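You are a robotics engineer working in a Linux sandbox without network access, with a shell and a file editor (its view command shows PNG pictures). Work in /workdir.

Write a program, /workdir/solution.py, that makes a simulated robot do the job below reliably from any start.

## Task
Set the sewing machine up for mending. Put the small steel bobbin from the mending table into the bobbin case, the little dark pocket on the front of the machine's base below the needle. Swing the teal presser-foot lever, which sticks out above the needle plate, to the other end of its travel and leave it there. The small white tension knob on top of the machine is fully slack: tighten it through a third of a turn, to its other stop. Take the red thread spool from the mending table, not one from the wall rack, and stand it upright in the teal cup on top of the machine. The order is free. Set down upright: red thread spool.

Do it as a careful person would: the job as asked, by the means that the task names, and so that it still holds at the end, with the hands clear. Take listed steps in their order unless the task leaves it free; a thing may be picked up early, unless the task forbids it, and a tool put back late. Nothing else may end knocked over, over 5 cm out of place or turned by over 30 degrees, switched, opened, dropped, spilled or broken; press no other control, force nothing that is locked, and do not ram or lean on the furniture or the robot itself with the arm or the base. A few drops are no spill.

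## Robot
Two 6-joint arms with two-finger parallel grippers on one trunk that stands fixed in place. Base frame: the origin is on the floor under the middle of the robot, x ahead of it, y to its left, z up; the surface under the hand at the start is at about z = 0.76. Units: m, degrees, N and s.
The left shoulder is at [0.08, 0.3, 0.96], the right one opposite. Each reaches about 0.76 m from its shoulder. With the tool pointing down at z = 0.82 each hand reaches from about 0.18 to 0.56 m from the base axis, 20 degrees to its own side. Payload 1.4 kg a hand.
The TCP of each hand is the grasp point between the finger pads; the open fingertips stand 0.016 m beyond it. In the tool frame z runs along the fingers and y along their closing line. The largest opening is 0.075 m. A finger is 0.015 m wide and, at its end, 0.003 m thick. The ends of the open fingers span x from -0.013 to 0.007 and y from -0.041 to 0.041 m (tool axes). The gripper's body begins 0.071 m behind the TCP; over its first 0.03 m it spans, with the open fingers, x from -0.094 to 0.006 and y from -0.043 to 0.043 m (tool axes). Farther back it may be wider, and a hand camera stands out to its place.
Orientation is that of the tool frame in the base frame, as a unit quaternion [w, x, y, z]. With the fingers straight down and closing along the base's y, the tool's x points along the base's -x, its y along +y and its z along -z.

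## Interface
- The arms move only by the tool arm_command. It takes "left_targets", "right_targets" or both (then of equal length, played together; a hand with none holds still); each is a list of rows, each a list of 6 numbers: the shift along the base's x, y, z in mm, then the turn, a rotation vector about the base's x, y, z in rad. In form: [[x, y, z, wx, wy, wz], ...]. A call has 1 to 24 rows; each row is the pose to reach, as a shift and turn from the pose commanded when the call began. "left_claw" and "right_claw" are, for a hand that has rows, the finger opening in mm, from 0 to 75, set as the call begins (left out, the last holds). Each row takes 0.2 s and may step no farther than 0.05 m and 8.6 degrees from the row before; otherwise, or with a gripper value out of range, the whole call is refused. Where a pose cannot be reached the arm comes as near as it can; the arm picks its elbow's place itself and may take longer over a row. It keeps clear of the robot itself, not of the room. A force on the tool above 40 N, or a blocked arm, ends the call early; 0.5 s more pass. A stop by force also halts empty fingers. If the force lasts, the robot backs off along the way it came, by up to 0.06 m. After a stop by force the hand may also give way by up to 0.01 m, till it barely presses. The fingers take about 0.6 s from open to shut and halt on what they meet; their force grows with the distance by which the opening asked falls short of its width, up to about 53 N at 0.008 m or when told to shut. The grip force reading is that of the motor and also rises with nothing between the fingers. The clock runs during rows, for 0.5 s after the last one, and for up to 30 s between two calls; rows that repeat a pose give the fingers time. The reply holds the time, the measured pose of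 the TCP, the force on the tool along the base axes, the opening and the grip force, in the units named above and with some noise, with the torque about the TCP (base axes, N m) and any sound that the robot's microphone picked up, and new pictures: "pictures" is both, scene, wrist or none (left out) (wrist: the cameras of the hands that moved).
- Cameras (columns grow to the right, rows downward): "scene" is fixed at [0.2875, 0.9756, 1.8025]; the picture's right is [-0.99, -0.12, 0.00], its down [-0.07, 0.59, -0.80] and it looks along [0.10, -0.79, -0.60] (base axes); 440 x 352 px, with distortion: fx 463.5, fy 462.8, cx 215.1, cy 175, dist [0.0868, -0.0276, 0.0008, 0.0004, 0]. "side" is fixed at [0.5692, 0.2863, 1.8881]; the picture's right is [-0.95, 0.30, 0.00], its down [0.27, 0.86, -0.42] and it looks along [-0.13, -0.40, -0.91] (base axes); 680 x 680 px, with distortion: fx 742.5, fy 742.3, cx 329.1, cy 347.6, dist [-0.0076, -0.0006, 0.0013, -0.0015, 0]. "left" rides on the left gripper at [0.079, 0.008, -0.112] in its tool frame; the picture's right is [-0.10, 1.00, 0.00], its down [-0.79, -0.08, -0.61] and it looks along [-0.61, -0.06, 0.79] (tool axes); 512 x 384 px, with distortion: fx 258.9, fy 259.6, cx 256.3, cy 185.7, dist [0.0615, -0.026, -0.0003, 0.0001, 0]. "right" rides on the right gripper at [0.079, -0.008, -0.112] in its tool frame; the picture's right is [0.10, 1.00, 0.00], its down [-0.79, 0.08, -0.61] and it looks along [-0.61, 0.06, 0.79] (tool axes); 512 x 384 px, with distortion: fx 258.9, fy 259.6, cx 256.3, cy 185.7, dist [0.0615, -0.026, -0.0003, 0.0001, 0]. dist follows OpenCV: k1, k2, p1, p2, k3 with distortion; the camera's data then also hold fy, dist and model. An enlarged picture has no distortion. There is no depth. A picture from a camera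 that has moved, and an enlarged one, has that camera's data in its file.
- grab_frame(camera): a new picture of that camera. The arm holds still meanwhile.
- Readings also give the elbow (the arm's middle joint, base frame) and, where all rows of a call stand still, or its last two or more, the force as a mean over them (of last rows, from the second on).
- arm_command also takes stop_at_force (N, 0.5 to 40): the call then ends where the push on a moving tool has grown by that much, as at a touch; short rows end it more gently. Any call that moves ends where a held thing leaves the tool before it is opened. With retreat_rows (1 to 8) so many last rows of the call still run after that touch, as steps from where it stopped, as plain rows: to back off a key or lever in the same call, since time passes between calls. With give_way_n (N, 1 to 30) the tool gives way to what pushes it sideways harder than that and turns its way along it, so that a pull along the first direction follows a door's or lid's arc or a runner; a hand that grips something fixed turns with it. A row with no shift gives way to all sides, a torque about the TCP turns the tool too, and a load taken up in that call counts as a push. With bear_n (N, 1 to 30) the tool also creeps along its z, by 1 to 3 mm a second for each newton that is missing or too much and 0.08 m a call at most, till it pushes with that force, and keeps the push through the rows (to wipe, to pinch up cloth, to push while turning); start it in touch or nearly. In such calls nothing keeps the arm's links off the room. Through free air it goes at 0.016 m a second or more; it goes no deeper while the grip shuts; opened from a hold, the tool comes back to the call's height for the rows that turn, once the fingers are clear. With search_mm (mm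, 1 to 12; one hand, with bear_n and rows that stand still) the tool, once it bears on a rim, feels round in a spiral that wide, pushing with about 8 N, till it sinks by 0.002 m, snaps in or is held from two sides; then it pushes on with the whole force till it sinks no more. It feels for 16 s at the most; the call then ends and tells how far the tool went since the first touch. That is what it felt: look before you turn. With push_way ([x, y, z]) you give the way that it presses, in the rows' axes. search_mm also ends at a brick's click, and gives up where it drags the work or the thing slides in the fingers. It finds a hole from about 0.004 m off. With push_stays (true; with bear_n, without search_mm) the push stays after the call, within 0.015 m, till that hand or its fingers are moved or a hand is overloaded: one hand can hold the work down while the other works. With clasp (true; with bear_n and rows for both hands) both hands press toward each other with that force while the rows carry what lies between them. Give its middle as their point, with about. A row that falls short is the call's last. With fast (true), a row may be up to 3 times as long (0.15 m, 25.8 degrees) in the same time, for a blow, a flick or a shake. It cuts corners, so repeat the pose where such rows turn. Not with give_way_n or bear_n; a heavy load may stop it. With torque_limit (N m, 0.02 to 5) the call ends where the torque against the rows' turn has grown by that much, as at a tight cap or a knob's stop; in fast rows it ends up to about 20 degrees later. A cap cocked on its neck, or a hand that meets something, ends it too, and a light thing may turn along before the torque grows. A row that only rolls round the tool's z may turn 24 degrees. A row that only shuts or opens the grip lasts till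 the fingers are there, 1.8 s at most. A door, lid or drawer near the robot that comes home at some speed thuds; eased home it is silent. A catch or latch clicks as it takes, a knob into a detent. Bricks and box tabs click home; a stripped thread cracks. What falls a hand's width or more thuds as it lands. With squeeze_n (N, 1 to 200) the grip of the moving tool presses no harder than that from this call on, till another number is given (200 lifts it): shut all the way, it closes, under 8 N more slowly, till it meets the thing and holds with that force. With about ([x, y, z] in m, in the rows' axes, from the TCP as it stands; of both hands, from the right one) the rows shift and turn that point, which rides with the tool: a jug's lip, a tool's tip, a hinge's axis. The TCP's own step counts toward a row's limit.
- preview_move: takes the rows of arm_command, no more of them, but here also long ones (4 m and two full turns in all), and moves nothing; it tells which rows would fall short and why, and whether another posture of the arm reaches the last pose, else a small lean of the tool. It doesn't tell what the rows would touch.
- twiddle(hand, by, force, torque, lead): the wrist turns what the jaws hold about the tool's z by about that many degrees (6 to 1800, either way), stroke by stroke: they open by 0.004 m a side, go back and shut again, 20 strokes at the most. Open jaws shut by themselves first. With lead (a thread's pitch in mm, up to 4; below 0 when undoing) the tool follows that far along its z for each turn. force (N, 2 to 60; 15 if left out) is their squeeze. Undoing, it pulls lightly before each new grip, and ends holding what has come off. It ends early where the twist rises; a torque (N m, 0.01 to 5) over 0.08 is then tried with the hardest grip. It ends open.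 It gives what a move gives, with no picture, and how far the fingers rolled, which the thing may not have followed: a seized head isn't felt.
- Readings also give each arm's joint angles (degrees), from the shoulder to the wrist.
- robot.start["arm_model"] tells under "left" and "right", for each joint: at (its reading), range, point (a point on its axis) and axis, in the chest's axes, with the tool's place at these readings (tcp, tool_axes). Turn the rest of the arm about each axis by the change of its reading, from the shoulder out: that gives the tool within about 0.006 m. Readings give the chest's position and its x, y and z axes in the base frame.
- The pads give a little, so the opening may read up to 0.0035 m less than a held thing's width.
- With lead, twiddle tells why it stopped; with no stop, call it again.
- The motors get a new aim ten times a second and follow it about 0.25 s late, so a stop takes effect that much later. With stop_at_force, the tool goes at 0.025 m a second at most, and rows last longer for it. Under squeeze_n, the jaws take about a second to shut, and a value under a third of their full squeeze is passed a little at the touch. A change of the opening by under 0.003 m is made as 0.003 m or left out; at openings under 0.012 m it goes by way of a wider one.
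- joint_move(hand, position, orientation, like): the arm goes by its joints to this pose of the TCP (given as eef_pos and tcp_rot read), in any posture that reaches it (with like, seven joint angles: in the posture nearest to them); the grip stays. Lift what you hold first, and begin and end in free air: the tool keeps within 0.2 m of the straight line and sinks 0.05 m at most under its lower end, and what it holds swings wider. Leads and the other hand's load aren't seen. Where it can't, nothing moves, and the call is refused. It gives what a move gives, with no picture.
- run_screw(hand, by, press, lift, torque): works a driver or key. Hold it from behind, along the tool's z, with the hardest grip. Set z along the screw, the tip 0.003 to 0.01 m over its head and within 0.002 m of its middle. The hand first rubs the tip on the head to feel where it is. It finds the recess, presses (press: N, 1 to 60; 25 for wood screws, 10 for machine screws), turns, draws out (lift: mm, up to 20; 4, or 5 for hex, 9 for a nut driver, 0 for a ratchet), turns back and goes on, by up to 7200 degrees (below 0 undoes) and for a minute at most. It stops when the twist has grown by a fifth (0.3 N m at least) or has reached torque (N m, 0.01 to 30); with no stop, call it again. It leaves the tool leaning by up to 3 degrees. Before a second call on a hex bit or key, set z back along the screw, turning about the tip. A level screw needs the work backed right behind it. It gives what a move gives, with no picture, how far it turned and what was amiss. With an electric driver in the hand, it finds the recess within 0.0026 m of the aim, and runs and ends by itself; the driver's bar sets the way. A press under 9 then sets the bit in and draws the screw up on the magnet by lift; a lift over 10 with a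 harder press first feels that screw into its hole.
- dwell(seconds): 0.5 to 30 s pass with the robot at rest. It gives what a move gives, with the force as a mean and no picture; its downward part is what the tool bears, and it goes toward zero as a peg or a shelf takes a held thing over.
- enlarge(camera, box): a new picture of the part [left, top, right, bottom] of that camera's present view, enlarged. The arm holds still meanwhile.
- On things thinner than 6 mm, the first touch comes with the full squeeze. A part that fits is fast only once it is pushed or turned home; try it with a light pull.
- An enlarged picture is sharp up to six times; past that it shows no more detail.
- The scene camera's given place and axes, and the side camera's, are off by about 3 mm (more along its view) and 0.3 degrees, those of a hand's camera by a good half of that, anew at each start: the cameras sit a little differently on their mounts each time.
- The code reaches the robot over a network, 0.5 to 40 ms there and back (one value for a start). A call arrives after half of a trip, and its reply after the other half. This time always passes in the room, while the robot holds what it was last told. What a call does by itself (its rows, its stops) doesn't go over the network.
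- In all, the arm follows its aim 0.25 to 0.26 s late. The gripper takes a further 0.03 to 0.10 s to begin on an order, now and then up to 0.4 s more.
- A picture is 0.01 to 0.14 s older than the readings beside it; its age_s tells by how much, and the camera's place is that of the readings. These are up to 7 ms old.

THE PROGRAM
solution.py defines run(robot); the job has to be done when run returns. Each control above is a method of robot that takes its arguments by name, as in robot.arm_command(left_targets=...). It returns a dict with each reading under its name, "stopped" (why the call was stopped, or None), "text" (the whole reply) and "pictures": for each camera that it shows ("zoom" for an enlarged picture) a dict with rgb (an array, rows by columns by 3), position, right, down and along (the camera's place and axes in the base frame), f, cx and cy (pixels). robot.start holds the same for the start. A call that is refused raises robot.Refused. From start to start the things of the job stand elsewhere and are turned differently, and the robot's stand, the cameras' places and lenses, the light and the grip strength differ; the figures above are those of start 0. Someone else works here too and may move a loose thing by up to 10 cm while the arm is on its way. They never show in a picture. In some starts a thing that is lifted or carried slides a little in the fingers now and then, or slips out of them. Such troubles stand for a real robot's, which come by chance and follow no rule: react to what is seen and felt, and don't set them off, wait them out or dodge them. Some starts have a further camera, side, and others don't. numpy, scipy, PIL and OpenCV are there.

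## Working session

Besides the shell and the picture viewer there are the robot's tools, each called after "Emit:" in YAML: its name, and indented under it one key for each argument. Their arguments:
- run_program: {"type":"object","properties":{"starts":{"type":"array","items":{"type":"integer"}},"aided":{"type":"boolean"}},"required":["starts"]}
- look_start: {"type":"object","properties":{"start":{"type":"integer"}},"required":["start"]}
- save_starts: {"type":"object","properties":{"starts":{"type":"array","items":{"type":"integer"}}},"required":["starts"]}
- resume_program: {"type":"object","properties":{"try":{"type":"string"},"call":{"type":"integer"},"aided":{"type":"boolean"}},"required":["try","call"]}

Start 0 reads:
time: 0.0
left_eef_pos: [0.3985, 0.2995, 0.885]
left_tcp_rot: [0.004, 0.005, 1.0, 0.003]
left_force: [-0.4, 0.2, 1.2]
left_moment: [0.0, 0.01, 0.02]
left_finger_gap: 0.0749
left_grasp_force: 0.0
left_joint angles: [0.3, 26.6, 0.0, 93.3, 59.6, 90.4, -0.3]
left_elbow: [0.198, 0.299, 1.1961]
right_eef_pos: [0.3981, -0.2974, 0.8841]
right_tcp_rot: [0.002, -0.005, 1.0, 0.004]
right_force: [-0.6, -0.2, -0.7]
right_moment: [0.03, 0.0, 0.04]
right_finger_gap: 0.0749
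right_grasp_force: 0.1
right_joint angles: [0.3, 26.8, 0.0, 93.2, 59.7, 89.6, -0.3]
right_elbow: [0.199, -0.299, 1.1958]
chest position: [0.0, -0.0, 0.9601]
chest axes: [[1.0, 0.0, 0.0], [0.0, 1.0, 0.0], [0.0, 0.0, 1.0]]
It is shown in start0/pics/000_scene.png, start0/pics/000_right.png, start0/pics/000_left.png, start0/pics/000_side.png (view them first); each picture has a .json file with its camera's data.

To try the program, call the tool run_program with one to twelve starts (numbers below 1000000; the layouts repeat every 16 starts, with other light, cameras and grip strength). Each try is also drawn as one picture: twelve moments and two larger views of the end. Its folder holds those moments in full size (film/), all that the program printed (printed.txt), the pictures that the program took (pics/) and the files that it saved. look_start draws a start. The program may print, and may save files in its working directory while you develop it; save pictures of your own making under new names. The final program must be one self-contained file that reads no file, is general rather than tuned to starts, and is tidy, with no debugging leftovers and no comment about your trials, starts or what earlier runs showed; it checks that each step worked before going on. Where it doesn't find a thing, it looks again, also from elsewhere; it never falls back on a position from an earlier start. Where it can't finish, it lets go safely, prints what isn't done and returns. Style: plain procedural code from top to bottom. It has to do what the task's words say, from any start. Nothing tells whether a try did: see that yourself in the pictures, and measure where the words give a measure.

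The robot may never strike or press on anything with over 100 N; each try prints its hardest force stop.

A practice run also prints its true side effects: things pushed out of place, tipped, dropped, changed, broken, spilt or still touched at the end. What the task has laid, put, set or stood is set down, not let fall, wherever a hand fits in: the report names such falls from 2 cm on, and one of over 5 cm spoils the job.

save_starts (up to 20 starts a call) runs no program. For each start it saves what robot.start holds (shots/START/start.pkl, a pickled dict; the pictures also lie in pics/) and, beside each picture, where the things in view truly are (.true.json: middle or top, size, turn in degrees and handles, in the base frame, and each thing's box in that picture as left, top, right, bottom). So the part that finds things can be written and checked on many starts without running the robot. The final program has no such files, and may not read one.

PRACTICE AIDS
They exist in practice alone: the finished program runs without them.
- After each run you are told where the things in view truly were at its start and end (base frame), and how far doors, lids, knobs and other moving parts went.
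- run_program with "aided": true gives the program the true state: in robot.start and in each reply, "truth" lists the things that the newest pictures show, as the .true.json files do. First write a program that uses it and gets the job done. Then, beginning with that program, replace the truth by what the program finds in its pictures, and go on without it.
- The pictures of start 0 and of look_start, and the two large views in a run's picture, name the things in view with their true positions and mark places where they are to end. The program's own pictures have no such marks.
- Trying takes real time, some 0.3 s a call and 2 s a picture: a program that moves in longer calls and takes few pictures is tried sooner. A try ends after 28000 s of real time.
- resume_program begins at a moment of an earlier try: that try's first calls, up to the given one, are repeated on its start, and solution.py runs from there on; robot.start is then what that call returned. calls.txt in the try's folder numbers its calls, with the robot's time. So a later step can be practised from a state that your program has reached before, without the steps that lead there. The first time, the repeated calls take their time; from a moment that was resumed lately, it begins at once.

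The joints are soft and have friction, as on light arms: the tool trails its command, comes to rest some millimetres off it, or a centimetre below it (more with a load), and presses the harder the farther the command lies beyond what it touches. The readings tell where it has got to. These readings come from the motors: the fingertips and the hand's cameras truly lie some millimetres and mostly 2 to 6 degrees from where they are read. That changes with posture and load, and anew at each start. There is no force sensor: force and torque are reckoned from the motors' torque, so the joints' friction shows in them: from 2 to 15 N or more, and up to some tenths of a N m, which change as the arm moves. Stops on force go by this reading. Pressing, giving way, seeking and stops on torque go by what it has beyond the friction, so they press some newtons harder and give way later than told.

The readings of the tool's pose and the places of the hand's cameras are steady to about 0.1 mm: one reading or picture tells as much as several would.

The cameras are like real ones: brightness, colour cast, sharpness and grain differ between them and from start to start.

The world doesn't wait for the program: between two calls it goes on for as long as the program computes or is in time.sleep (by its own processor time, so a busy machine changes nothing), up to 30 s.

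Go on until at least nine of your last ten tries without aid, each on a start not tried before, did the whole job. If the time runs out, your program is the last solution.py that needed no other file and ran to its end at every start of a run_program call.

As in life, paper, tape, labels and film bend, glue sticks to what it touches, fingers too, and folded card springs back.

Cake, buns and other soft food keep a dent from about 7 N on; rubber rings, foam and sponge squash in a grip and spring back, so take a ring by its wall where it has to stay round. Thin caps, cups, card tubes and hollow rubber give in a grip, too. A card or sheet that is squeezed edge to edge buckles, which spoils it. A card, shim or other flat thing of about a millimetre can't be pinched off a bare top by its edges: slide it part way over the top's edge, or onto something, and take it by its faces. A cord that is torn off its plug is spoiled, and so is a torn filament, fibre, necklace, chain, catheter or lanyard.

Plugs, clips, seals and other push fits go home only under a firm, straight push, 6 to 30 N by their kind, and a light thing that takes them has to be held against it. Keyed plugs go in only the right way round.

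```bash
cd /workdir; ls -laR . | head -50; cat start0/pics/*.json; nproc; free -g; python3 -V; pip list 2>/dev/null
```

```text
.:
total 16
drwxr-xr-x  4 agent agent 4096 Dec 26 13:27 .
drwxr-xr-x 22 root  root  4096 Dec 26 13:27 ..
drwxr-xr-x  2 agent agent 4096 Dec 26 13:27 pics
drwxr-xr-x  3 agent agent 4096 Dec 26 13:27 start0

./pics:
total 8
drwxr-xr-x 2 agent agent 4096 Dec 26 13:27 .
drwxr-xr-x 4 agent agent 4096 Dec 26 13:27 ..

./start0:
total 12
drwxr-xr-x 3 agent agent 4096 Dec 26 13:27 .
drwxr-xr-x 4 agent agent 4096 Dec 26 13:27 ..
drwxr-xr-x 2 agent agent 4096 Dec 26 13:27 pics

./start0/pics:
total 1300
drwxr-xr-x 2 agent agent   4096 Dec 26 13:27 .
drwxr-xr-x 3 agent agent   4096 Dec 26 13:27 ..
-rw-r--r-- 1 agent agent    276 Jan  1  1970 000_left.json
-rw-r--r-- 1 agent agent 221067 Jan  1  1970 000_left.png
-rw-r--r-- 1 agent agent    277 Jan  1  1970 000_right.json
-rw-r--r-- 1 agent agent 208988 Jan  1  1970 000_right.png
-rw-r--r-- 1 agent agent    277 Jan  1  1970 000_scene.json
-rw-r--r-- 1 agent agent 255034 Jan  1  1970 000_scene.png
-rw-r--r-- 1 agent agent    275 Jan  1  1970 000_side.json
-rw-r--r-- 1 agent agent 612711 Jan  1  1970 000_side.png
{"position": [0.3192, 0.3069, 0.9975], "right": [0.1087, 0.994, 0.0067], "down": [0.7806, -0.0895, 0.6186], "along": [0.6155, -0.0619, -0.7857], "f": 258.9, "cx": 256.3, "cy": 185.7, "fy": 259.6, "dist": [0.0615, -0.026, -0.0003, 0.0001, 0], "model": "radial", "age_s": 0.052}{"position": [0.3181, -0.3071, 0.9964], "right": [-0.1073, 0.9943, 0.0049], "down": [0.7838, 0.0815, 0.6156], "along": [0.6117, 0.0698, -0.7881], "f": 258.9, "cx": 256.3, "cy": 185.7, "fy": 259.6, "dist": [0.0615, -0.026, -0.0003, 0.0001, 0], "model": "radial", "age_s": 0.033}{"position": [0.2875, 0.9756, 1.8025], "right": [-0.9923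, -0.1241, 0.0], "down": [-0.0744, 0.5949, -0.8003], "along": [0.0993, -0.7941, -0.5996], "f": 463.5, "cx": 215.1, "cy": 175.0, "fy": 462.8, "dist": [0.0868, -0.0276, 0.0008, 0.0004, 0], "model": "radial", "age_s": 0.067}{"position": [0.5692, 0.2863, 1.8881], "right": [-0.9539, 0.3, 0.0], "down": [0.2717, 0.8637, -0.4245], "along": [-0.1273, -0.4049, -0.9055], "f": 742.5, "cx": 329.1, "cy": 347.6, "fy": 742.3, "dist": [-0.0076, -0.0006, 0.0013, -0.0015, 0], "model": "radial", "age_s": 0.084}2
               total        used        free      shared  buff/cache   available
Mem:               3           0           3           0           0           3
Swap:              0           0           0
Python 3.13.15
```

View /workdir/start0/pics/000_scene.png

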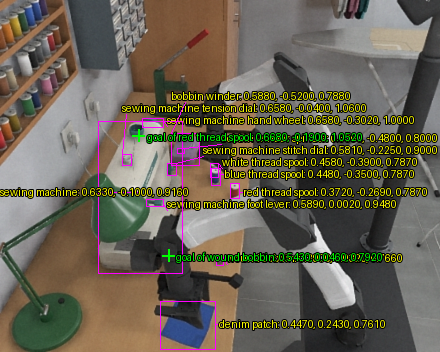

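View /workdir/start0/pics/000_right.png

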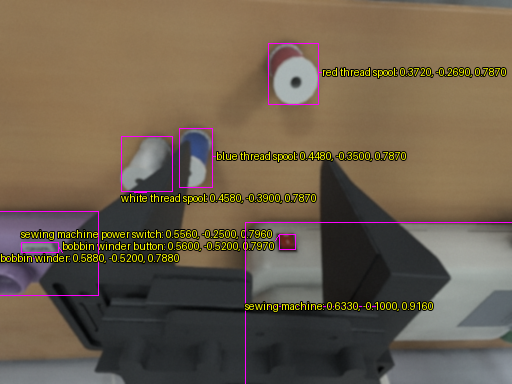

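View /workdir/start0/pics/000_left.png

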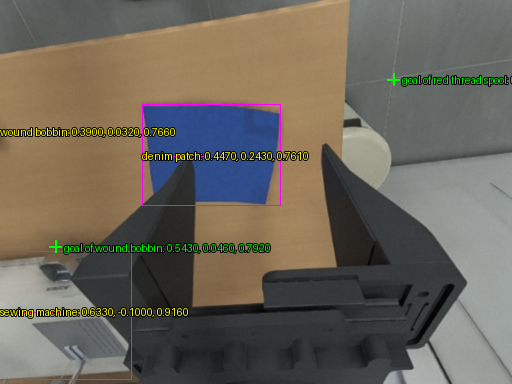

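View /workdir/start0/pics/000_side.png

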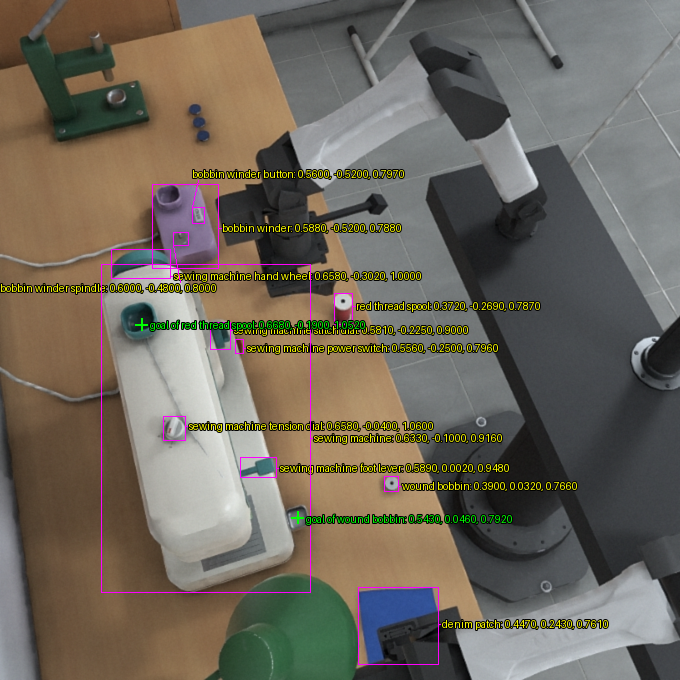

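Emit:
save_starts:
  starts: [0,1,2,3,4,5,6,7,8,9,10,11,12,13,14,15]

```text
shots/0: start.pkl, pics/000_scene.true.json, pics/000_right.true.json, pics/000_left.true.json, pics/000_side.true.json
shots/1: start.pkl, pics/000_scene.true.json, pics/000_right.true.json, pics/000_left.true.json, pics/000_side.true.json
shots/2: start.pkl, pics/000_scene.true.json, pics/000_right.true.json, pics/000_left.true.json, pics/000_side.true.json
shots/3: start.pkl, pics/000_scene.true.json, pics/000_right.true.json, pics/000_left.true.json, pics/000_side.true.json
shots/4: start.pkl, pics/000_scene.true.json, pics/000_right.true.json, pics/000_left.true.json, pics/000_side.true.json
shots/5: start.pkl, pics/000_scene.true.json, pics/000_right.true.json, pics/000_left.true.json, pics/000_side.true.json
shots/6: start.pkl, pics/000_scene.true.json, pics/000_right.true.json, pics/000_left.true.json, pics/000_side.true.json
shots/7: start.pkl, pics/000_scene.true.json, pics/000_right.true.json, pics/000_left.true.json, pics/000_side.true.json
shots/8: start.pkl, pics/000_scene.true.json, pics/000_right.true.json, pics/000_left.true.json, pics/000_side.true.json
shots/9: start.pkl, pics/000_scene.true.json, pics/000_right.true.json, pics/000_left.true.json, pics/000_side.true.json
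shots/10: start.pkl, pics/000_scene.true.json, pics/000_right.true.json, pics/000_left.true.json, pics/000_side.true.json
shots/11: start.pkl, pics/000_scene.true.json, pics/000_right.true.json, pics/000_left.true.json, pics/000_side.true.json
shots/12: start.pkl, pics/000_scene.true.json, pics/000_right.true.json, pics/000_left.true.json, pics/000_side.true.json
shots/13: start.pkl, pics/000_scene.true.json, pics/000_right.true.json, pics/000_left.true.json, pics/000_side.true.json
shots/14: start.pkl, pics/000_scene.true.json, pics/000_right.true.json, pics/000_left.true.json, pics/000_side.true.json
shots/15: start.pkl, pics/000_scene.true.json, pics/000_right.true.json, pics/000_left.true.json, pics/000_side.true.json
```

```bash
cd /workdir; ls -R shots/0; cat shots/0/pics/000_side.true.json; python3 -c "
import pickle,pprint
s=pickle.load(open('shots/0/start.pkl','rb'))
for k,v in s.items():
    if k=='pictures':
        for c,p in v.items(): print(c,{a:(b if a!='rgb' else b.shape) for a,b in p.items()})
    else: print(k,repr(v))
"; python3 -c "import numpy,scipy,cv2,PIL;print(numpy.__version__,scipy.__version__,cv2.__version__,PIL.__version__)"; python3 -c "import matplotlib"; python3 -c "import sklearn"; python3 -c "import torch"; python3 -c "import mujoco"; which gcc g++
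```

```text
shots/0:
pics
start.pkl

shots/0/pics:
000_left.json
000_left.png
000_left.true.json
000_right.json
000_right.png
000_right.true.json
000_scene.json
000_scene.png
000_scene.true.json
000_side.json
000_side.png
000_side.true.json
{"time_s": 0.0, "things": [{"name": "wound bobbin", "centre": [0.39, 0.032, 0.766], "size": [0.021, 0.018, 0.012], "yaw": -129.0, "tilt": 0, "foot_top_z": [0.76, 0.771], "box": [384, 476, 398, 491]}, {"name": "sewing machine bobbin case", "top": [0.543, 0.046, 0.792], "size": [0.028, 0.028], "yaw": -90.0}, {"name": "sewing machine foot lever", "centre": [0.589, 0.002, 0.948], "handles": [[0.568, 0.002, 0.948]], "moves": "turns", "axis": [0.0, -1.0, 0.0], "pivot": [0.648, 0.002, 0.948], "now": 0.0, "shut_open": [0.0, 35.0], "box": [240, 457, 276, 477]}, {"name": "sewing machine tension dial", "centre": [0.658, -0.04, 1.06], "handles": [[0.658, -0.04, 1.064]], "moves": "turns", "axis": [0.0, 0.0, -1.0], "pivot": [0.658, -0.04, 1.05], "now": 0.0, "shut_open": [0.0, 120.0], "box": [163, 416, 185, 440]}, {"name": "red thread spool", "centre": [0.372, -0.269, 0.787], "size": [0.03, 0.03, 0.055], "yaw": 171.0, "tilt": 0, "foot_top_z": [0.76, 0.815], "box": [334, 293, 352, 324]}, {"name": "sewing machine spool cup", "top": [0.668, -0.19, 1.052], "size": [0.036, 0.036], "yaw": -90.0}, {"name": "blue thread spool", "centre": [0.448, -0.35, 0.787], "size": [0.03, 0.03, 0.055], "yaw": 0.0, "tilt": 0, "foot_top_z": [0.76, 0.815]}, {"name": "denim patch", "centre": [0.447, 0.243, 0.761], "corners": [[0.408, 0.319, 0.761], [0.384, 0.193, 0.761], [0.488, 0.166, 0.761], [0.513, 0.292, 0.761]], "top_z": 0.763, "own_corners": [[0.488, 0.166, 0.761], [0.513, 0.292, 0.761], [0.408, 0.319, 0.761], [0.384, 0.193, 0.761]], "lies_open": 1.0, "box": [358, 587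, 438, 664]}, {"name": "white thread spool", "centre": [0.458, -0.39, 0.787], "size": [0.03, 0.03, 0.055], "yaw": 0.0, "tilt": 0, "foot_top_z": [0.76, 0.815]}, {"name": "sewing machine power switch", "centre": [0.556, -0.25, 0.796], "handles": [[0.55, -0.25, 0.801]], "moves": "turns", "axis": [0.0, 1.0, 0.0], "pivot": [0.557, -0.25, 0.796], "now": -0.0, "shut_open": [0.0, 20.0], "box": [235, 339, 243, 353]}, {"name": "sewing machine stitch dial", "centre": [0.581, -0.225, 0.9], "handles": [[0.576, -0.225, 0.9]], "moves": "turns", "axis": [1.0, 0.0, 0.0], "pivot": [0.59, -0.225, 0.9], "now": 0.0, "shut_open": [0.0, 120.0], "box": [210, 322, 230, 349]}, {"name": "sewing machine hand wheel", "centre": [0.658, -0.302, 1.0], "handles": [[0.658, -0.303, 1.0]], "moves": "turns", "axis": [0.0, -1.0, 0.0], "pivot": [0.658, -0.3, 1.0], "now": -0.0, "shut_open": [0.0, 360.0], "box": [111, 249, 170, 278]}, {"name": "bobbin winder spindle", "centre": [0.6, -0.48, 0.8], "moves": "turns", "axis": [0.0, 0.0, 1.0], "pivot": [0.6, -0.48, 0.8], "now": -0.0, "shut_open": [0.0, 360.0], "box": [173, 232, 188, 245]}, {"name": "bobbin winder button", "centre": [0.56, -0.52, 0.797], "handles": [[0.56, -0.52, 0.8]], "moves": "slides", "axis": [0.0, 0.0, -1.0], "now": -0.0, "shut_open": [0.0, 0.003], "box": [192, 207, 204, 223]}, {"name": "sewing machine", "centre": [0.633, -0.1, 0.916], "size": [0.39, 0.211, 0.312], "yaw": -90.0, "tilt": 0, "foot_top_z": [0.76, 1.072], "box": [101, 264, 310, 592]}, {"name": "bobbin winder", "centre": [0.588, -0.52, 0.788], "size": [0.15, 0.09, 0.056], "yaw": -90.0, "tilt": 0, "foot_top_z": [0.76, 0.816], "box": [152, 184, 218, 268]}]}stopped None
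text 'time: 0.0\nleft_eef_pos: [0.3985, 0.2995, 0.885]\nleft_tcp_rot: [0.004, 0.005, 1.0, 0.003]\nleft_force: [-0.4, 0.2, 1.2]\nleft_moment: [0.0, 0.01, 0.02]\nleft_finger_gap: 0.0749\nleft_grasp_force: 0.0\nleft_joint angles: [0.3, 26.6, 0.0, 93.3, 59.6, 90.4, -0.3]\nleft_elbow: [0.198, 0.299, 1.1961]\nright_eef_pos: [0.3981, -0.2974, 0.8841]\nright_tcp_rot: [0.002, -0.005, 1.0, 0.004]\nright_force: [-0.6, -0.2, -0.7]\nright_moment: [0.03, 0.0, 0.04]\nright_finger_gap: 0.0749\nright_grasp_force: 0.1\nright_joint angles: [0.3, 26.8, 0.0, 93.2, 59.7, 89.6, -0.3]\nright_elbow: [0.199, -0.299, 1.1958]\nchest position: [0.0, -0.0, 0.9601]\nchest axes: [[1.0, 0.0, 0.0], [0.0, 1.0, 0.0], [0.0, 0.0, 1.0]]'
time 0.0
left_eef_pos [0.3985, 0.2995, 0.885]
left_tcp_rot [0.004, 0.005, 1.0, 0.003]
left_force [-0.4, 0.2, 1.2]
left_moment [0.0, 0.01, 0.02]
left_finger_gap 0.0749
left_grasp_force 0.0
left_joint angles [0.3, 26.6, 0.0, 93.3, 59.6, 90.4, -0.3]
left_elbow [0.198, 0.299, 1.1961]
right_eef_pos [0.3981, -0.2974, 0.8841]
right_tcp_rot [0.002, -0.005, 1.0, 0.004]
right_force [-0.6, -0.2, -0.7]
right_moment [0.03, 0.0, 0.04]
right_finger_gap 0.0749
right_grasp_force 0.1
right_joint angles [0.3, 26.8, 0.0, 93.2, 59.7, 89.6, -0.3]
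right_elbow [0.199, -0.299, 1.1958]
chest position [0.0, -0.0, 0.9601]
chest axes [[1.0, 0.0, 0.0], [0.0, 1.0, 0.0], [0.0, 0.0, 1.0]]
scene {'position': array([0.2875, 0.9756, 1.8025]), 'right': array([-0.9923, -0.1241,  0.    ]), 'down': array([-0.0744,  0.5949, -0.8003]), 'along': array([ 0.0993, -0.7941, -0.5996]), 'f': 463.5, 'cx': 215.1, 'cy': 175.0, 'fy': 462.8, 'dist': array([ 0.0868, -0.0276,  0.0008,  0.0004,  0.    ]), 'model': 'radial', 'age_s': 0.067, 'rgb': (352, 440, 3)}
right {'position': array([ 0.3181, -0.3071,  0.9964]), 'right': array([-0.1073,  0.9943,  0.0049]), 'down': array([0.7838, 0.0815, 0.6156]), 'along': array([ 0.6117,  0.0698, -0.7881]), 'f': 258.9, 'cx': 256.3, 'cy': 185.7, 'fy': 259.6, 'dist': array([ 0.0615, -0.026 , -0.0003,  0.0001,  0.    ]), 'model': 'radial', 'age_s': 0.033, 'rgb': (384, 512, 3)}
left {'position': array([0.3192, 0.3069, 0.9975]), 'right': array([0.1087, 0.994 , 0.0067]), 'down': array([ 0.7806, -0.0895,  0.6186]), 'along': array([ 0.6155, -0.0619, -0.7857]), 'f': 258.9, 'cx': 256.3, 'cy': 185.7, 'fy': 259.6, 'dist': array([ 0.0615, -0.026 , -0.0003,  0.0001,  0.    ]), 'model': 'radial', 'age_s': 0.052, 'rgb': (384, 512, 3)}
side {'position': array([0.5692, 0.2863, 1.8881]), 'right': array([-0.9539,  0.3   ,  0.    ]), 'down': array([ 0.2717,  0.8637, -0.4245]), 'along': array([-0.1273, -0.4049, -0.9055]), 'f': 742.5, 'cx': 329.1, 'cy': 347.6, 'fy': 742.3, 'dist': array([-0.0076, -0.0006,  0.0013, -0.0015,  0.    ]), 'model': 'radial', 'age_s': 0.084, 'rgb': (680, 680, 3)}
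arm_model {'left': {'at': [0.29, 26.61, 0.0, 93.33, 59.56, 90.4, -0.27], 'range': [[-148.0, 173.0], [-88.0, 118.0], [0.0, 0.0], [2.0, 175.0], [-88.0, 88.0], [2.0, 178.0], [-118.0, 118.0]], 'point': [[0.06, 0.3, -0.0409], [0.08, 0.2999, 0.0], [0.08, 0.2999, 0.0], [0.1983, 0.2993, 0.236], [0.4405, 0.298, 0.1657], [0.4806, 0.2978, 0.0921], [0.4414, 0.2983, 0.0564]], 'axis': [[0.0, 0.0, -1.0], [0.0051, 1.0, 0.0], [0.0, 0.0, 0.0], [0.0051, 1.0, 0.0], [0.0051, 1.0, 0.0], [1.0, -0.0051, 0.0086], [-0.0086, -0.0069, 0.9999]], 'slides': [False, False, False, False, False, False, False], 'tcp': [0.3986, 0.2996, -0.0749], 'tool_axes': [[-0.9999, 0.0098, -0.0086], [0.0098, 0.9999, 0.0069], [0.0086, 0.0069, -0.9999]]}, 'right': {'at': [0.3, 26.83, 0.0, 93.23, 59.73, 89.64, -0.34], 'range': [[-148.0, 173.0], [-88.0, 118.0], [0.0, 0.0], [2.0, 175.0], [-88.0, 88.0], [2.0, 178.0], [-118.0, 118.0]], 'point': [[0.06, -0.3, -0.0409], [0.08, -0.2999, 0.0], [0.08, -0.2999, 0.0], [0.1992, -0.2992, 0.2356], [0.4413, -0.298, 0.1647], [0.481, -0.2978, 0.0909], [0.4416, -0.2978, 0.0554]], 'axis': [[0.0, 0.0, 1.0], [-0.0052, 1.0, 0.0], [0.0, 0.0, 0.0], [-0.0052, 1.0, 0.0], [-0.0052, 1.0, 0.0], [-1.0, -0.0052, -0.0035], [0.0035, 0.0063, -1.0]], 'slides': [False, False, False, False, False, False, False], 'tcp': [0.3981, -0.2975, -0.0757], 'tool_axes': [[-0.9999, -0.0112, -0.0036], [-0.0112, 0.9999, 0.0062], [0.0035, 0.0063, -1.0]]}}
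2.3.5 1.16.1 4.12.0 12.3.0Traceback (most recent call last):
  File "<string>", line 1, in <module>
    import matplotlib
ModuleNotFoundError: No module named 'matplotlib'
Traceback (most recent call last):
  File "<string>", line 1, in <module>
    import sklearn
ModuleNotFoundError: No module named 'sklearn'
Traceback (most recent call last):
  File "<string>", line 1, in <module>
    import torch
ModuleNotFoundError: No module named 'torch'
which: no gcc in (/usr/local/sbin:/usr/local/bin:/usr/sbin:/usr/bin:/sbin:/bin)
which: no g++ in (/usr/local/sbin:/usr/local/bin:/usr/sbin:/usr/bin:/sbin:/bin)
```

```bash
cd /workdir; mkdir -p tools tmp; cat > tools/truth.py <<'E'
import json,glob,pickle,numpy as np
def truth(s):
    d={}
    for f in sorted(glob.glob(f'/workdir/shots/{s}/pics/*.true.json')):
        for t in json.load(open(f))['things']:
            d.setdefault(t['name'],t)
    return d
def start(s): return pickle.load(open(f'/workdir/shots/{s}/start.pkl','rb'))
E
python3 - <<'E'
import sys; sys.path.insert(0,'tools')
from truth import *
for s in range(16):
    d=truth(s); st=start(s)
    print('==',s,list(st['pictures']), st['left_eef_pos'], st['right_eef_pos'], st['chest position'], 'scene',st['pictures']['scene']['position'],st['pictures']['scene']['rgb'].shape)
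    for n in ['sewing machine','wound bobbin','red thread spool','sewing machine bobbin case','sewing machine spool cup','sewing machine foot lever','sewing machine tension dial']:
        t=d.get(n)
        if t: print('  ',n[-12:],{k:v for k,v in t.items() if k not in('name','box','moves','tilt')})
    print('   ',[n for n in d if not n.startswith('sewing')])
E
```

```text
== 0 ['scene', 'right', 'left', 'side'] [0.3985, 0.2995, 0.885] [0.3981, -0.2974, 0.8841] [0.0, -0.0, 0.9601] scene [0.2875 0.9756 1.8025] (352, 440, 3)
   wing machine {'centre': [0.633, -0.1, 0.916], 'size': [0.39, 0.211, 0.312], 'yaw': -90.0, 'foot_top_z': [0.76, 1.072]}
   wound bobbin {'centre': [0.39, 0.032, 0.766], 'size': [0.021, 0.018, 0.012], 'yaw': -129.0, 'foot_top_z': [0.76, 0.771]}
   thread spool {'centre': [0.372, -0.269, 0.787], 'size': [0.03, 0.03, 0.055], 'yaw': 171.0, 'foot_top_z': [0.76, 0.815]}
    bobbin case {'top': [0.543, 0.046, 0.792], 'size': [0.028, 0.028], 'yaw': -90.0}
   ne spool cup {'top': [0.668, -0.19, 1.052], 'size': [0.036, 0.036], 'yaw': -90.0}
   e foot lever {'centre': [0.589, 0.002, 0.948], 'handles': [[0.568, 0.002, 0.948]], 'axis': [0.0, -1.0, 0.0], 'pivot': [0.648, 0.002, 0.948], 'now': 0.0, 'shut_open': [0.0, 35.0]}
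   tension dial {'centre': [0.658, -0.04, 1.06], 'handles': [[0.658, -0.04, 1.064]], 'axis': [0.0, 0.0, -1.0], 'pivot': [0.658, -0.04, 1.05], 'now': 0.0, 'shut_open': [0.0, 120.0]}
    ['wound bobbin', 'red thread spool', 'blue thread spool', 'denim patch', 'white thread spool', 'bobbin winder spindle', 'bobbin winder button', 'bobbin winder']
== 1 ['scene', 'right', 'left', 'side'] [0.3992, 0.3002, 0.8856] [0.3978, -0.2997, 0.8845] [0.0001, -0.0, 0.9601] scene [ 0.661  -0.6454  1.6015] (352, 440, 3)
   wing machine {'centre': [0.633, -0.1, 0.916], 'size': [0.39, 0.211, 0.312], 'yaw': -90.0, 'foot_top_z': [0.76, 1.072]}
   wound bobbin {'centre': [0.411, 0.042, 0.766], 'size': [0.021, 0.018, 0.012], 'yaw': -140.0, 'foot_top_z': [0.76, 0.771]}
   thread spool {'centre': [0.447, -0.216, 0.787], 'size': [0.03, 0.03, 0.055], 'yaw': 126.0, 'foot_top_z': [0.76, 0.815]}
    bobbin case {'top': [0.543, 0.046, 0.792], 'size': [0.028, 0.028], 'yaw': -90.0}
   ne spool cup {'top': [0.668, -0.19, 1.052], 'size': [0.036, 0.036], 'yaw': -90.0}
   e foot lever {'centre': [0.589, 0.002, 0.948], 'handles': [[0.568, 0.002, 0.948]], 'axis': [0.0, -1.0, 0.0], 'pivot': [0.648, 0.002, 0.948], 'now': 0.0, 'shut_open': [0.0, 35.0]}
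   tension dial {'centre': [0.658, -0.04, 1.06], 'handles': [[0.658, -0.04, 1.064]], 'axis': [0.0, 0.0, -1.0], 'pivot': [0.658, -0.04, 1.05], 'now': 0.0, 'shut_open': [0.0, 120.0]}
    ['wound bobbin', 'red thread spool', 'blue thread spool', 'denim patch', 'white thread spool', 'bobbin winder spindle', 'bobbin winder button', 'bobbin winder']
== 2 ['scene', 'right', 'left', 'side'] [0.398, 0.2974, 0.8854] [0.3973, -0.3009, 0.8845] [-0.0001, -0.0001, 0.96] scene [0.4896 0.7155 2.0471] (352, 440, 3)
   wing machine {'centre': [0.633, -0.1, 0.916], 'size': [0.39, 0.211, 0.312], 'yaw': -90.0, 'foot_top_z': [0.76, 1.072]}
   wound bobbin {'centre': [0.433, -0.047, 0.766], 'size': [0.021, 0.018, 0.012], 'yaw': 54.0, 'foot_top_z': [0.76, 0.771]}
   thread spool {'centre': [0.387, -0.208, 0.787], 'size': [0.03, 0.03, 0.055], 'yaw': 107.0, 'foot_top_z': [0.76, 0.815]}
    bobbin case {'top': [0.543, 0.046, 0.792], 'size': [0.028, 0.028], 'yaw': -90.0}
   ne spool cup {'top': [0.668, -0.19, 1.052], 'size': [0.036, 0.036], 'yaw': -90.0}
   e foot lever {'centre': [0.589, 0.002, 0.948], 'handles': [[0.568, 0.002, 0.948]], 'axis': [0.0, -1.0, 0.0], 'pivot': [0.648, 0.002, 0.948], 'now': 0.0, 'shut_open': [0.0, 35.0]}
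   tension dial {'centre': [0.658, -0.04, 1.06], 'handles': [[0.658, -0.04, 1.064]], 'axis': [0.0, 0.0, -1.0], 'pivot': [0.658, -0.04, 1.05], 'now': 0.0, 'shut_open': [0.0, 120.0]}
    ['wound bobbin', 'red thread spool', 'blue thread spool', 'denim patch', 'white thread spool', 'bobbin winder spindle', 'bobbin winder button', 'bobbin winder']
== 3 ['scene', 'right', 'left', 'side'] [0.3981, 0.299, 0.8857] [0.3973, -0.2997, 0.8844] [-0.0, -0.0001, 0.9599] scene [ 0.6424 -0.4799  1.7149] (352, 440, 3)
   wound bobbin {'centre': [0.477, 0.093, 0.766], 'size': [0.021, 0.018, 0.012], 'yaw': 56.0, 'foot_top_z': [0.76, 0.771]}
   thread spool {'centre': [0.477, -0.134, 0.787], 'size': [0.03, 0.03, 0.055], 'yaw': 63.0, 'foot_top_z': [0.76, 0.815]}
    bobbin case {'top': [0.543, 0.146, 0.792], 'size': [0.028, 0.028], 'yaw': -90.0}
   ne spool cup {'top': [0.668, -0.09, 1.052], 'size': [0.036, 0.036], 'yaw': -90.0}
   e foot lever {'centre': [0.589, 0.102, 0.948], 'handles': [[0.568, 0.102, 0.948]], 'axis': [0.0, -1.0, 0.0], 'pivot': [0.648, 0.102, 0.948], 'now': 0.0, 'shut_open': [0.0, 35.0]}
   tension dial {'centre': [0.658, 0.06, 1.06], 'handles': [[0.658, 0.06, 1.064]], 'axis': [0.0, 0.0, -1.0], 'pivot': [0.658, 0.06, 1.05], 'now': 0.0, 'shut_open': [0.0, 120.0]}
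    ['wound bobbin', 'red thread spool', 'white thread spool', 'blue thread spool', 'denim patch', 'bobbin winder button', 'bobbin winder spindle', 'bobbin winder']
== 4 ['scene', 'right', 'left', 'side'] [0.3933, 0.2993, 0.8921] [0.3967, -0.2997, 0.8846] [0.0002, 0.0, 0.9601] scene [0.4639 0.1292 1.9175] (352, 440, 3)
   wing machine {'centre': [0.633, -0.1, 0.916], 'size': [0.39, 0.211, 0.312], 'yaw': -90.0, 'foot_top_z': [0.76, 1.072]}
   wound bobbin {'centre': [0.468, -0.094, 0.766], 'size': [0.021, 0.018, 0.012], 'yaw': -4.0, 'foot_top_z': [0.76, 0.771]}
   thread spool {'centre': [0.463, -0.252, 0.787], 'size': [0.03, 0.03, 0.055], 'yaw': 27.0, 'foot_top_z': [0.76, 0.815]}
    bobbin case {'top': [0.543, 0.046, 0.792], 'size': [0.028, 0.028], 'yaw': -90.0}
   ne spool cup {'top': [0.668, -0.19, 1.052], 'size': [0.036, 0.036], 'yaw': -90.0}
   e foot lever {'centre': [0.589, 0.002, 0.948], 'handles': [[0.568, 0.002, 0.948]], 'axis': [0.0, -1.0, 0.0], 'pivot': [0.648, 0.002, 0.948], 'now': 0.0, 'shut_open': [0.0, 35.0]}
   tension dial {'centre': [0.658, -0.04, 1.06], 'handles': [[0.658, -0.04, 1.064]], 'axis': [0.0, 0.0, -1.0], 'pivot': [0.658, -0.04, 1.05], 'now': 0.0, 'shut_open': [0.0, 120.0]}
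    ['wound bobbin', 'red thread spool', 'blue thread spool', 'white thread spool', 'denim patch', 'bobbin winder spindle', 'bobbin winder button', 'bobbin winder']
== 5 ['scene', 'right', 'left', 'side'] [0.3051, 0.298, 0.884] [0.3978, -0.3012, 0.8821] [-0.0002, 0.0001, 0.9602] scene [0.5495 0.2067 1.8767] (352, 440, 3)
   wing machine {'centre': [0.583, -0.05, 0.916], 'size': [0.39, 0.211, 0.312], 'yaw': -90.0, 'foot_top_z': [0.76, 1.072]}
   wound bobbin {'centre': [0.367, 0.032, 0.766], 'size': [0.021, 0.018, 0.012], 'yaw': -172.0, 'foot_top_z': [0.76, 0.771]}
   thread spool {'centre': [0.295, -0.113, 0.787], 'size': [0.03, 0.03, 0.055], 'yaw': -155.0, 'foot_top_z': [0.76, 0.815]}
    bobbin case {'top': [0.493, 0.096, 0.792], 'size': [0.028, 0.028], 'yaw': -90.0}
   ne spool cup {'top': [0.618, -0.14, 1.052], 'size': [0.036, 0.036], 'yaw': -90.0}
   e foot lever {'centre': [0.539, 0.052, 0.948], 'handles': [[0.518, 0.052, 0.948]], 'axis': [0.0, -1.0, 0.0], 'pivot': [0.598, 0.052, 0.948], 'now': 0.0, 'shut_open': [0.0, 35.0]}
   tension dial {'centre': [0.608, 0.01, 1.06], 'handles': [[0.608, 0.01, 1.064]], 'axis': [0.0, 0.0, -1.0], 'pivot': [0.608, 0.01, 1.05], 'now': 0.0, 'shut_open': [0.0, 120.0]}
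    ['wound bobbin', 'red thread spool', 'blue thread spool', 'white thread spool', 'denim patch', 'bobbin winder button', 'bobbin winder']
== 6 ['scene', 'right', 'left', 'side'] [0.3974, 0.303, 0.8859] [0.3976, -0.3026, 0.8844] [-0.0, 0.0002, 0.9599] scene [ 0.6609 -0.5662  1.6426] (352, 440, 3)
   wound bobbin {'centre': [0.472, 0.004, 0.766], 'size': [0.021, 0.018, 0.012], 'yaw': 135.0, 'foot_top_z': [0.76, 0.771]}
   thread spool {'centre': [0.447, -0.111, 0.787], 'size': [0.03, 0.03, 0.055], 'yaw': 175.0, 'foot_top_z': [0.76, 0.815]}
    bobbin case {'top': [0.543, 0.096, 0.792], 'size': [0.028, 0.028], 'yaw': -90.0}
   ne spool cup {'top': [0.668, -0.14, 1.052], 'size': [0.036, 0.036], 'yaw': -90.0}
   e foot lever {'centre': [0.589, 0.052, 0.948], 'handles': [[0.568, 0.052, 0.948]], 'axis': [0.0, -1.0, 0.0], 'pivot': [0.648, 0.052, 0.948], 'now': 0.0, 'shut_open': [0.0, 35.0]}
   tension dial {'centre': [0.658, 0.01, 1.06], 'handles': [[0.658, 0.01, 1.064]], 'axis': [0.0, 0.0, -1.0], 'pivot': [0.658, 0.01, 1.05], 'now': 0.0, 'shut_open': [0.0, 120.0]}
    ['wound bobbin', 'red thread spool', 'blue thread spool', 'white thread spool', 'denim patch', 'bobbin winder button', 'bobbin winder spindle', 'bobbin winder']
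== 7 ['scene', 'right', 'left', 'side'] [0.3015, 0.2999, 0.8921] [0.3979, -0.3029, 0.8844] [-0.0001, -0.0, 0.96] scene [0.3515 0.5052 1.7537] (352, 440, 3)
   wing machine {'centre': [0.583, -0.05, 0.916], 'size': [0.39, 0.211, 0.312], 'yaw': -90.0, 'foot_top_z': [0.76, 1.072]}
   wound bobbin {'centre': [0.362, 0.004, 0.766], 'size': [0.021, 0.018, 0.012], 'yaw': 137.0, 'foot_top_z': [0.76, 0.771]}
   thread spool {'centre': [0.319, -0.13, 0.787], 'size': [0.03, 0.03, 0.055], 'yaw': -34.0, 'foot_top_z': [0.76, 0.815]}
    bobbin case {'top': [0.493, 0.096, 0.792], 'size': [0.028, 0.028], 'yaw': -90.0}
   ne spool cup {'top': [0.618, -0.14, 1.052], 'size': [0.036, 0.036], 'yaw': -90.0}
   e foot lever {'centre': [0.539, 0.052, 0.948], 'handles': [[0.518, 0.052, 0.948]], 'axis': [0.0, -1.0, 0.0], 'pivot': [0.598, 0.052, 0.948], 'now': 0.0, 'shut_open': [0.0, 35.0]}
   tension dial {'centre': [0.608, 0.01, 1.06], 'handles': [[0.608, 0.01, 1.064]], 'axis': [0.0, 0.0, -1.0], 'pivot': [0.608, 0.01, 1.05], 'now': 0.0, 'shut_open': [0.0, 120.0]}
    ['wound bobbin', 'red thread spool', 'blue thread spool', 'white thread spool', 'denim patch', 'bobbin winder spindle', 'bobbin winder button', 'bobbin winder']
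== 8 ['scene', 'right', 'left', 'side'] [0.3071, 0.3004, 0.886] [0.3989, -0.2977, 0.8849] [-0.0001, 0.0001, 0.9602] scene [0.3795 0.5902 1.6713] (352, 440, 3)
   wing machine {'centre': [0.583, -0.05, 0.916], 'size': [0.39, 0.211, 0.312], 'yaw': -90.0, 'foot_top_z': [0.76, 1.072]}
   wound bobbin {'centre': [0.395, -0.038, 0.766], 'size': [0.021, 0.018, 0.012], 'yaw': -174.0, 'foot_top_z': [0.76, 0.771]}
   thread spool {'centre': [0.431, -0.202, 0.787], 'size': [0.03, 0.03, 0.055], 'yaw': 71.0, 'foot_top_z': [0.76, 0.815]}
    bobbin case {'top': [0.493, 0.096, 0.792], 'size': [0.028, 0.028], 'yaw': -90.0}
   ne spool cup {'top': [0.618, -0.14, 1.052], 'size': [0.036, 0.036], 'yaw': -90.0}
   e foot lever {'centre': [0.539, 0.052, 0.948], 'handles': [[0.518, 0.052, 0.948]], 'axis': [0.0, -1.0, 0.0], 'pivot': [0.598, 0.052, 0.948], 'now': 0.0, 'shut_open': [0.0, 35.0]}
   tension dial {'centre': [0.608, 0.01, 1.06], 'handles': [[0.608, 0.01, 1.064]], 'axis': [0.0, 0.0, -1.0], 'pivot': [0.608, 0.01, 1.05], 'now': 0.0, 'shut_open': [0.0, 120.0]}
    ['wound bobbin', 'red thread spool', 'blue thread spool', 'white thread spool', 'denim patch', 'bobbin winder spindle', 'bobbin winder button', 'bobbin winder']
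== 9 ['scene', 'right', 'left', 'side'] [0.3973, 0.3007, 0.8842] [0.3983, -0.2974, 0.8836] [0.0001, 0.0002, 0.96] scene [0.5539 0.4954 1.7387] (352, 440, 3)
   wound bobbin {'centre': [0.457, 0.002, 0.766], 'size': [0.021, 0.018, 0.012], 'yaw': 68.0, 'foot_top_z': [0.76, 0.771]}
   thread spool {'centre': [0.453, -0.121, 0.787], 'size': [0.03, 0.03, 0.055], 'yaw': -126.0, 'foot_top_z': [0.76, 0.815]}
    bobbin case {'top': [0.543, 0.096, 0.792], 'size': [0.028, 0.028], 'yaw': -90.0}
   ne spool cup {'top': [0.668, -0.14, 1.052], 'size': [0.036, 0.036], 'yaw': -90.0}
   e foot lever {'centre': [0.589, 0.052, 0.948], 'handles': [[0.568, 0.052, 0.948]], 'axis': [0.0, -1.0, 0.0], 'pivot': [0.648, 0.052, 0.948], 'now': 0.0, 'shut_open': [0.0, 35.0]}
   tension dial {'centre': [0.658, 0.01, 1.06], 'handles': [[0.658, 0.01, 1.064]], 'axis': [0.0, 0.0, -1.0], 'pivot': [0.658, 0.01, 1.05], 'now': 0.0, 'shut_open': [0.0, 120.0]}
    ['wound bobbin', 'red thread spool', 'blue thread spool', 'white thread spool', 'denim patch', 'bobbin winder button', 'bobbin winder spindle', 'bobbin winder']
== 10 ['scene', 'right', 'left', 'side'] [0.3984, 0.2998, 0.8864] [0.3939, -0.2974, 0.8847] [0.0001, -0.0, 0.9599] scene [ 0.1088 -0.393   1.7421] (352, 440, 3)
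   wing machine {'centre': [0.633, -0.1, 0.916], 'size': [0.39, 0.211, 0.312], 'yaw': -90.0, 'foot_top_z': [0.76, 1.072]}
   wound bobbin {'centre': [0.477, 0.0, 0.766], 'size': [0.021, 0.018, 0.012], 'yaw': -108.0, 'foot_top_z': [0.76, 0.771]}
   thread spool {'centre': [0.449, -0.145, 0.787], 'size': [0.03, 0.03, 0.055], 'yaw': 145.0, 'foot_top_z': [0.76, 0.815]}
    bobbin case {'top': [0.543, 0.046, 0.792], 'size': [0.028, 0.028], 'yaw': -90.0}
   ne spool cup {'top': [0.668, -0.19, 1.052], 'size': [0.036, 0.036], 'yaw': -90.0}
   e foot lever {'centre': [0.589, 0.002, 0.948], 'handles': [[0.568, 0.002, 0.948]], 'axis': [0.0, -1.0, 0.0], 'pivot': [0.648, 0.002, 0.948], 'now': 0.0, 'shut_open': [0.0, 35.0]}
   tension dial {'centre': [0.658, -0.04, 1.06], 'handles': [[0.658, -0.04, 1.064]], 'axis': [0.0, 0.0, -1.0], 'pivot': [0.658, -0.04, 1.05], 'now': 0.0, 'shut_open': [0.0, 120.0]}
    ['wound bobbin', 'red thread spool', 'blue thread spool', 'denim patch', 'white thread spool', 'bobbin winder spindle', 'bobbin winder button', 'bobbin winder']
== 11 ['scene', 'right', 'left', 'side'] [0.3026, 0.3004, 0.8908] [0.3985, -0.3002, 0.8843] [-0.0001, -0.0002, 0.9601] scene [0.0526 0.3816 1.7406] (352, 440, 3)
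   wound bobbin {'centre': [0.361, 0.163, 0.766], 'size': [0.021, 0.018, 0.012], 'yaw': 36.0, 'foot_top_z': [0.76, 0.771]}
   thread spool {'centre': [0.309, -0.129, 0.787], 'size': [0.03, 0.03, 0.055], 'yaw': 71.0, 'foot_top_z': [0.76, 0.815]}
    bobbin case {'top': [0.493, 0.146, 0.792], 'size': [0.028, 0.028], 'yaw': -90.0}
   ne spool cup {'top': [0.618, -0.09, 1.052], 'size': [0.036, 0.036], 'yaw': -90.0}
   e foot lever {'centre': [0.539, 0.102, 0.948], 'handles': [[0.518, 0.102, 0.948]], 'axis': [0.0, -1.0, 0.0], 'pivot': [0.598, 0.102, 0.948], 'now': 0.0, 'shut_open': [0.0, 35.0]}
   tension dial {'centre': [0.608, 0.06, 1.06], 'handles': [[0.608, 0.06, 1.064]], 'axis': [0.0, 0.0, -1.0], 'pivot': [0.608, 0.06, 1.05], 'now': 0.0, 'shut_open': [0.0, 120.0]}
    ['wound bobbin', 'red thread spool', 'white thread spool', 'blue thread spool', 'denim patch', 'bobbin winder button', 'bobbin winder']
== 12 ['scene', 'right', 'left', 'side'] [0.3928, 0.299, 0.8888] [0.3979, -0.2994, 0.8846] [0.0, 0.0002, 0.96] scene [0.1778 0.4326 1.7417] (352, 440, 3)
   wound bobbin {'centre': [0.411, 0.115, 0.766], 'size': [0.021, 0.018, 0.012], 'yaw': 37.0, 'foot_top_z': [0.76, 0.771]}
   thread spool {'centre': [0.388, -0.142, 0.787], 'size': [0.03, 0.03, 0.055], 'yaw': -60.0, 'foot_top_z': [0.76, 0.815]}
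    bobbin case {'top': [0.543, 0.146, 0.792], 'size': [0.028, 0.028], 'yaw': -90.0}
   ne spool cup {'top': [0.668, -0.09, 1.052], 'size': [0.036, 0.036], 'yaw': -90.0}
   e foot lever {'centre': [0.589, 0.102, 0.948], 'handles': [[0.568, 0.102, 0.948]], 'axis': [0.0, -1.0, 0.0], 'pivot': [0.648, 0.102, 0.948], 'now': 0.0, 'shut_open': [0.0, 35.0]}
   tension dial {'centre': [0.658, 0.06, 1.06], 'handles': [[0.658, 0.06, 1.064]], 'axis': [0.0, 0.0, -1.0], 'pivot': [0.658, 0.06, 1.05], 'now': 0.0, 'shut_open': [0.0, 120.0]}
    ['wound bobbin', 'red thread spool', 'white thread spool', 'blue thread spool', 'denim patch', 'bobbin winder spindle', 'bobbin winder']
== 13 ['scene', 'right', 'left', 'side'] [0.3967, 0.302, 0.8858] [0.3978, -0.2995, 0.8847] [0.0, 0.0001, 0.9602] scene [ 0.6025 -0.1475  1.8898] (352, 440, 3)
   wound bobbin {'centre': [0.483, 0.127, 0.766], 'size': [0.021, 0.018, 0.012], 'yaw': 60.0, 'foot_top_z': [0.76, 0.771]}
   thread spool {'centre': [0.388, -0.132, 0.787], 'size': [0.03, 0.03, 0.055], 'yaw': 31.0, 'foot_top_z': [0.76, 0.815]}
    bobbin case {'top': [0.543, 0.196, 0.792], 'size': [0.028, 0.028], 'yaw': -90.0}
   ne spool cup {'top': [0.668, -0.04, 1.052], 'size': [0.036, 0.036], 'yaw': -90.0}
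   e foot lever {'centre': [0.589, 0.152, 0.948], 'handles': [[0.568, 0.152, 0.948]], 'axis': [0.0, -1.0, 0.0], 'pivot': [0.648, 0.152, 0.948], 'now': 0.0, 'shut_open': [0.0, 35.0]}
   tension dial {'centre': [0.658, 0.11, 1.06], 'handles': [[0.658, 0.11, 1.064]], 'axis': [0.0, 0.0, -1.0], 'pivot': [0.658, 0.11, 1.05], 'now': 0.0, 'shut_open': [0.0, 120.0]}
    ['wound bobbin', 'red thread spool', 'white thread spool', 'blue thread spool', 'denim patch', 'bobbin winder button', 'bobbin winder spindle', 'bobbin winder', 'button blank']
== 14 ['scene', 'right', 'left', 'side'] [0.3989, 0.3017, 0.8866] [0.3977, -0.2985, 0.8842] [0.0, 0.0, 0.9599] scene [ 0.6534 -0.6067  1.6128] (352, 440, 3)
   wound bobbin {'centre': [0.426, 0.108, 0.766], 'size': [0.021, 0.018, 0.012], 'yaw': 110.0, 'foot_top_z': [0.76, 0.771]}
   thread spool {'centre': [0.492, -0.018, 0.787], 'size': [0.03, 0.03, 0.055], 'yaw': -60.0, 'foot_top_z': [0.76, 0.815]}
    bobbin case {'top': [0.543, 0.096, 0.792], 'size': [0.028, 0.028], 'yaw': -90.0}
   ne spool cup {'top': [0.668, -0.14, 1.052], 'size': [0.036, 0.036], 'yaw': -90.0}
   e foot lever {'centre': [0.589, 0.052, 0.948], 'handles': [[0.568, 0.052, 0.948]], 'axis': [0.0, -1.0, 0.0], 'pivot': [0.648, 0.052, 0.948], 'now': 0.0, 'shut_open': [0.0, 35.0]}
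   tension dial {'centre': [0.658, 0.01, 1.06], 'handles': [[0.658, 0.01, 1.064]], 'axis': [0.0, 0.0, -1.0], 'pivot': [0.658, 0.01, 1.05], 'now': 0.0, 'shut_open': [0.0, 120.0]}
    ['wound bobbin', 'red thread spool', 'blue thread spool', 'white thread spool', 'denim patch', 'bobbin winder button', 'bobbin winder spindle', 'bobbin winder']
== 15 ['scene', 'right', 'left', 'side'] [0.3969, 0.3032, 0.8851] [0.3973, -0.3024, 0.8843] [-0.0002, 0.0001, 0.9599] scene [ 0.1705 -0.4279  1.716 ] (352, 440, 3)
   wing machine {'centre': [0.683, -0.1, 0.916], 'size': [0.39, 0.211, 0.312], 'yaw': -90.0, 'foot_top_z': [0.76, 1.072]}
   wound bobbin {'centre': [0.544, -0.015, 0.766], 'size': [0.021, 0.018, 0.012], 'yaw': -169.0, 'foot_top_z': [0.76, 0.771]}
   thread spool {'centre': [0.497, -0.018, 0.787], 'size': [0.03, 0.03, 0.055], 'yaw': -66.0, 'foot_top_z': [0.76, 0.815]}
    bobbin case {'top': [0.593, 0.046, 0.792], 'size': [0.028, 0.028], 'yaw': -90.0}
   ne spool cup {'top': [0.718, -0.19, 1.052], 'size': [0.036, 0.036], 'yaw': -90.0}
   e foot lever {'centre': [0.639, 0.002, 0.948], 'handles': [[0.618, 0.002, 0.948]], 'axis': [0.0, -1.0, 0.0], 'pivot': [0.698, 0.002, 0.948], 'now': 0.0, 'shut_open': [0.0, 35.0]}
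   tension dial {'centre': [0.708, -0.04, 1.06], 'handles': [[0.708, -0.04, 1.064]], 'axis': [0.0, 0.0, -1.0], 'pivot': [0.708, -0.04, 1.05], 'now': 0.0, 'shut_open': [0.0, 120.0]}
    ['wound bobbin', 'red thread spool', 'blue thread spool', 'denim patch', 'white thread spool', 'bobbin winder button', 'bobbin winder spindle', 'bobbin winder']
```

```bash
cd /workdir; python3 - <<'E'
import sys; sys.path.insert(0,'tools')
from truth import *
import cv2
ims=[]
for s in range(16):
    im=start(s)['pictures']['scene']['rgb']
    im=cv2.resize(im,(440,352)).copy()
    cv2.putText(im,str(s),(5,20),0,0.7,(255,255,0),2)
    ims.append(im)
M=np.vstack([np.hstack(ims[i*4:i*4+4]) for i in range(4)])
cv2.imwrite('tmp/scenes.png',M[...,::-1])
E
```

```text
(no output)
```

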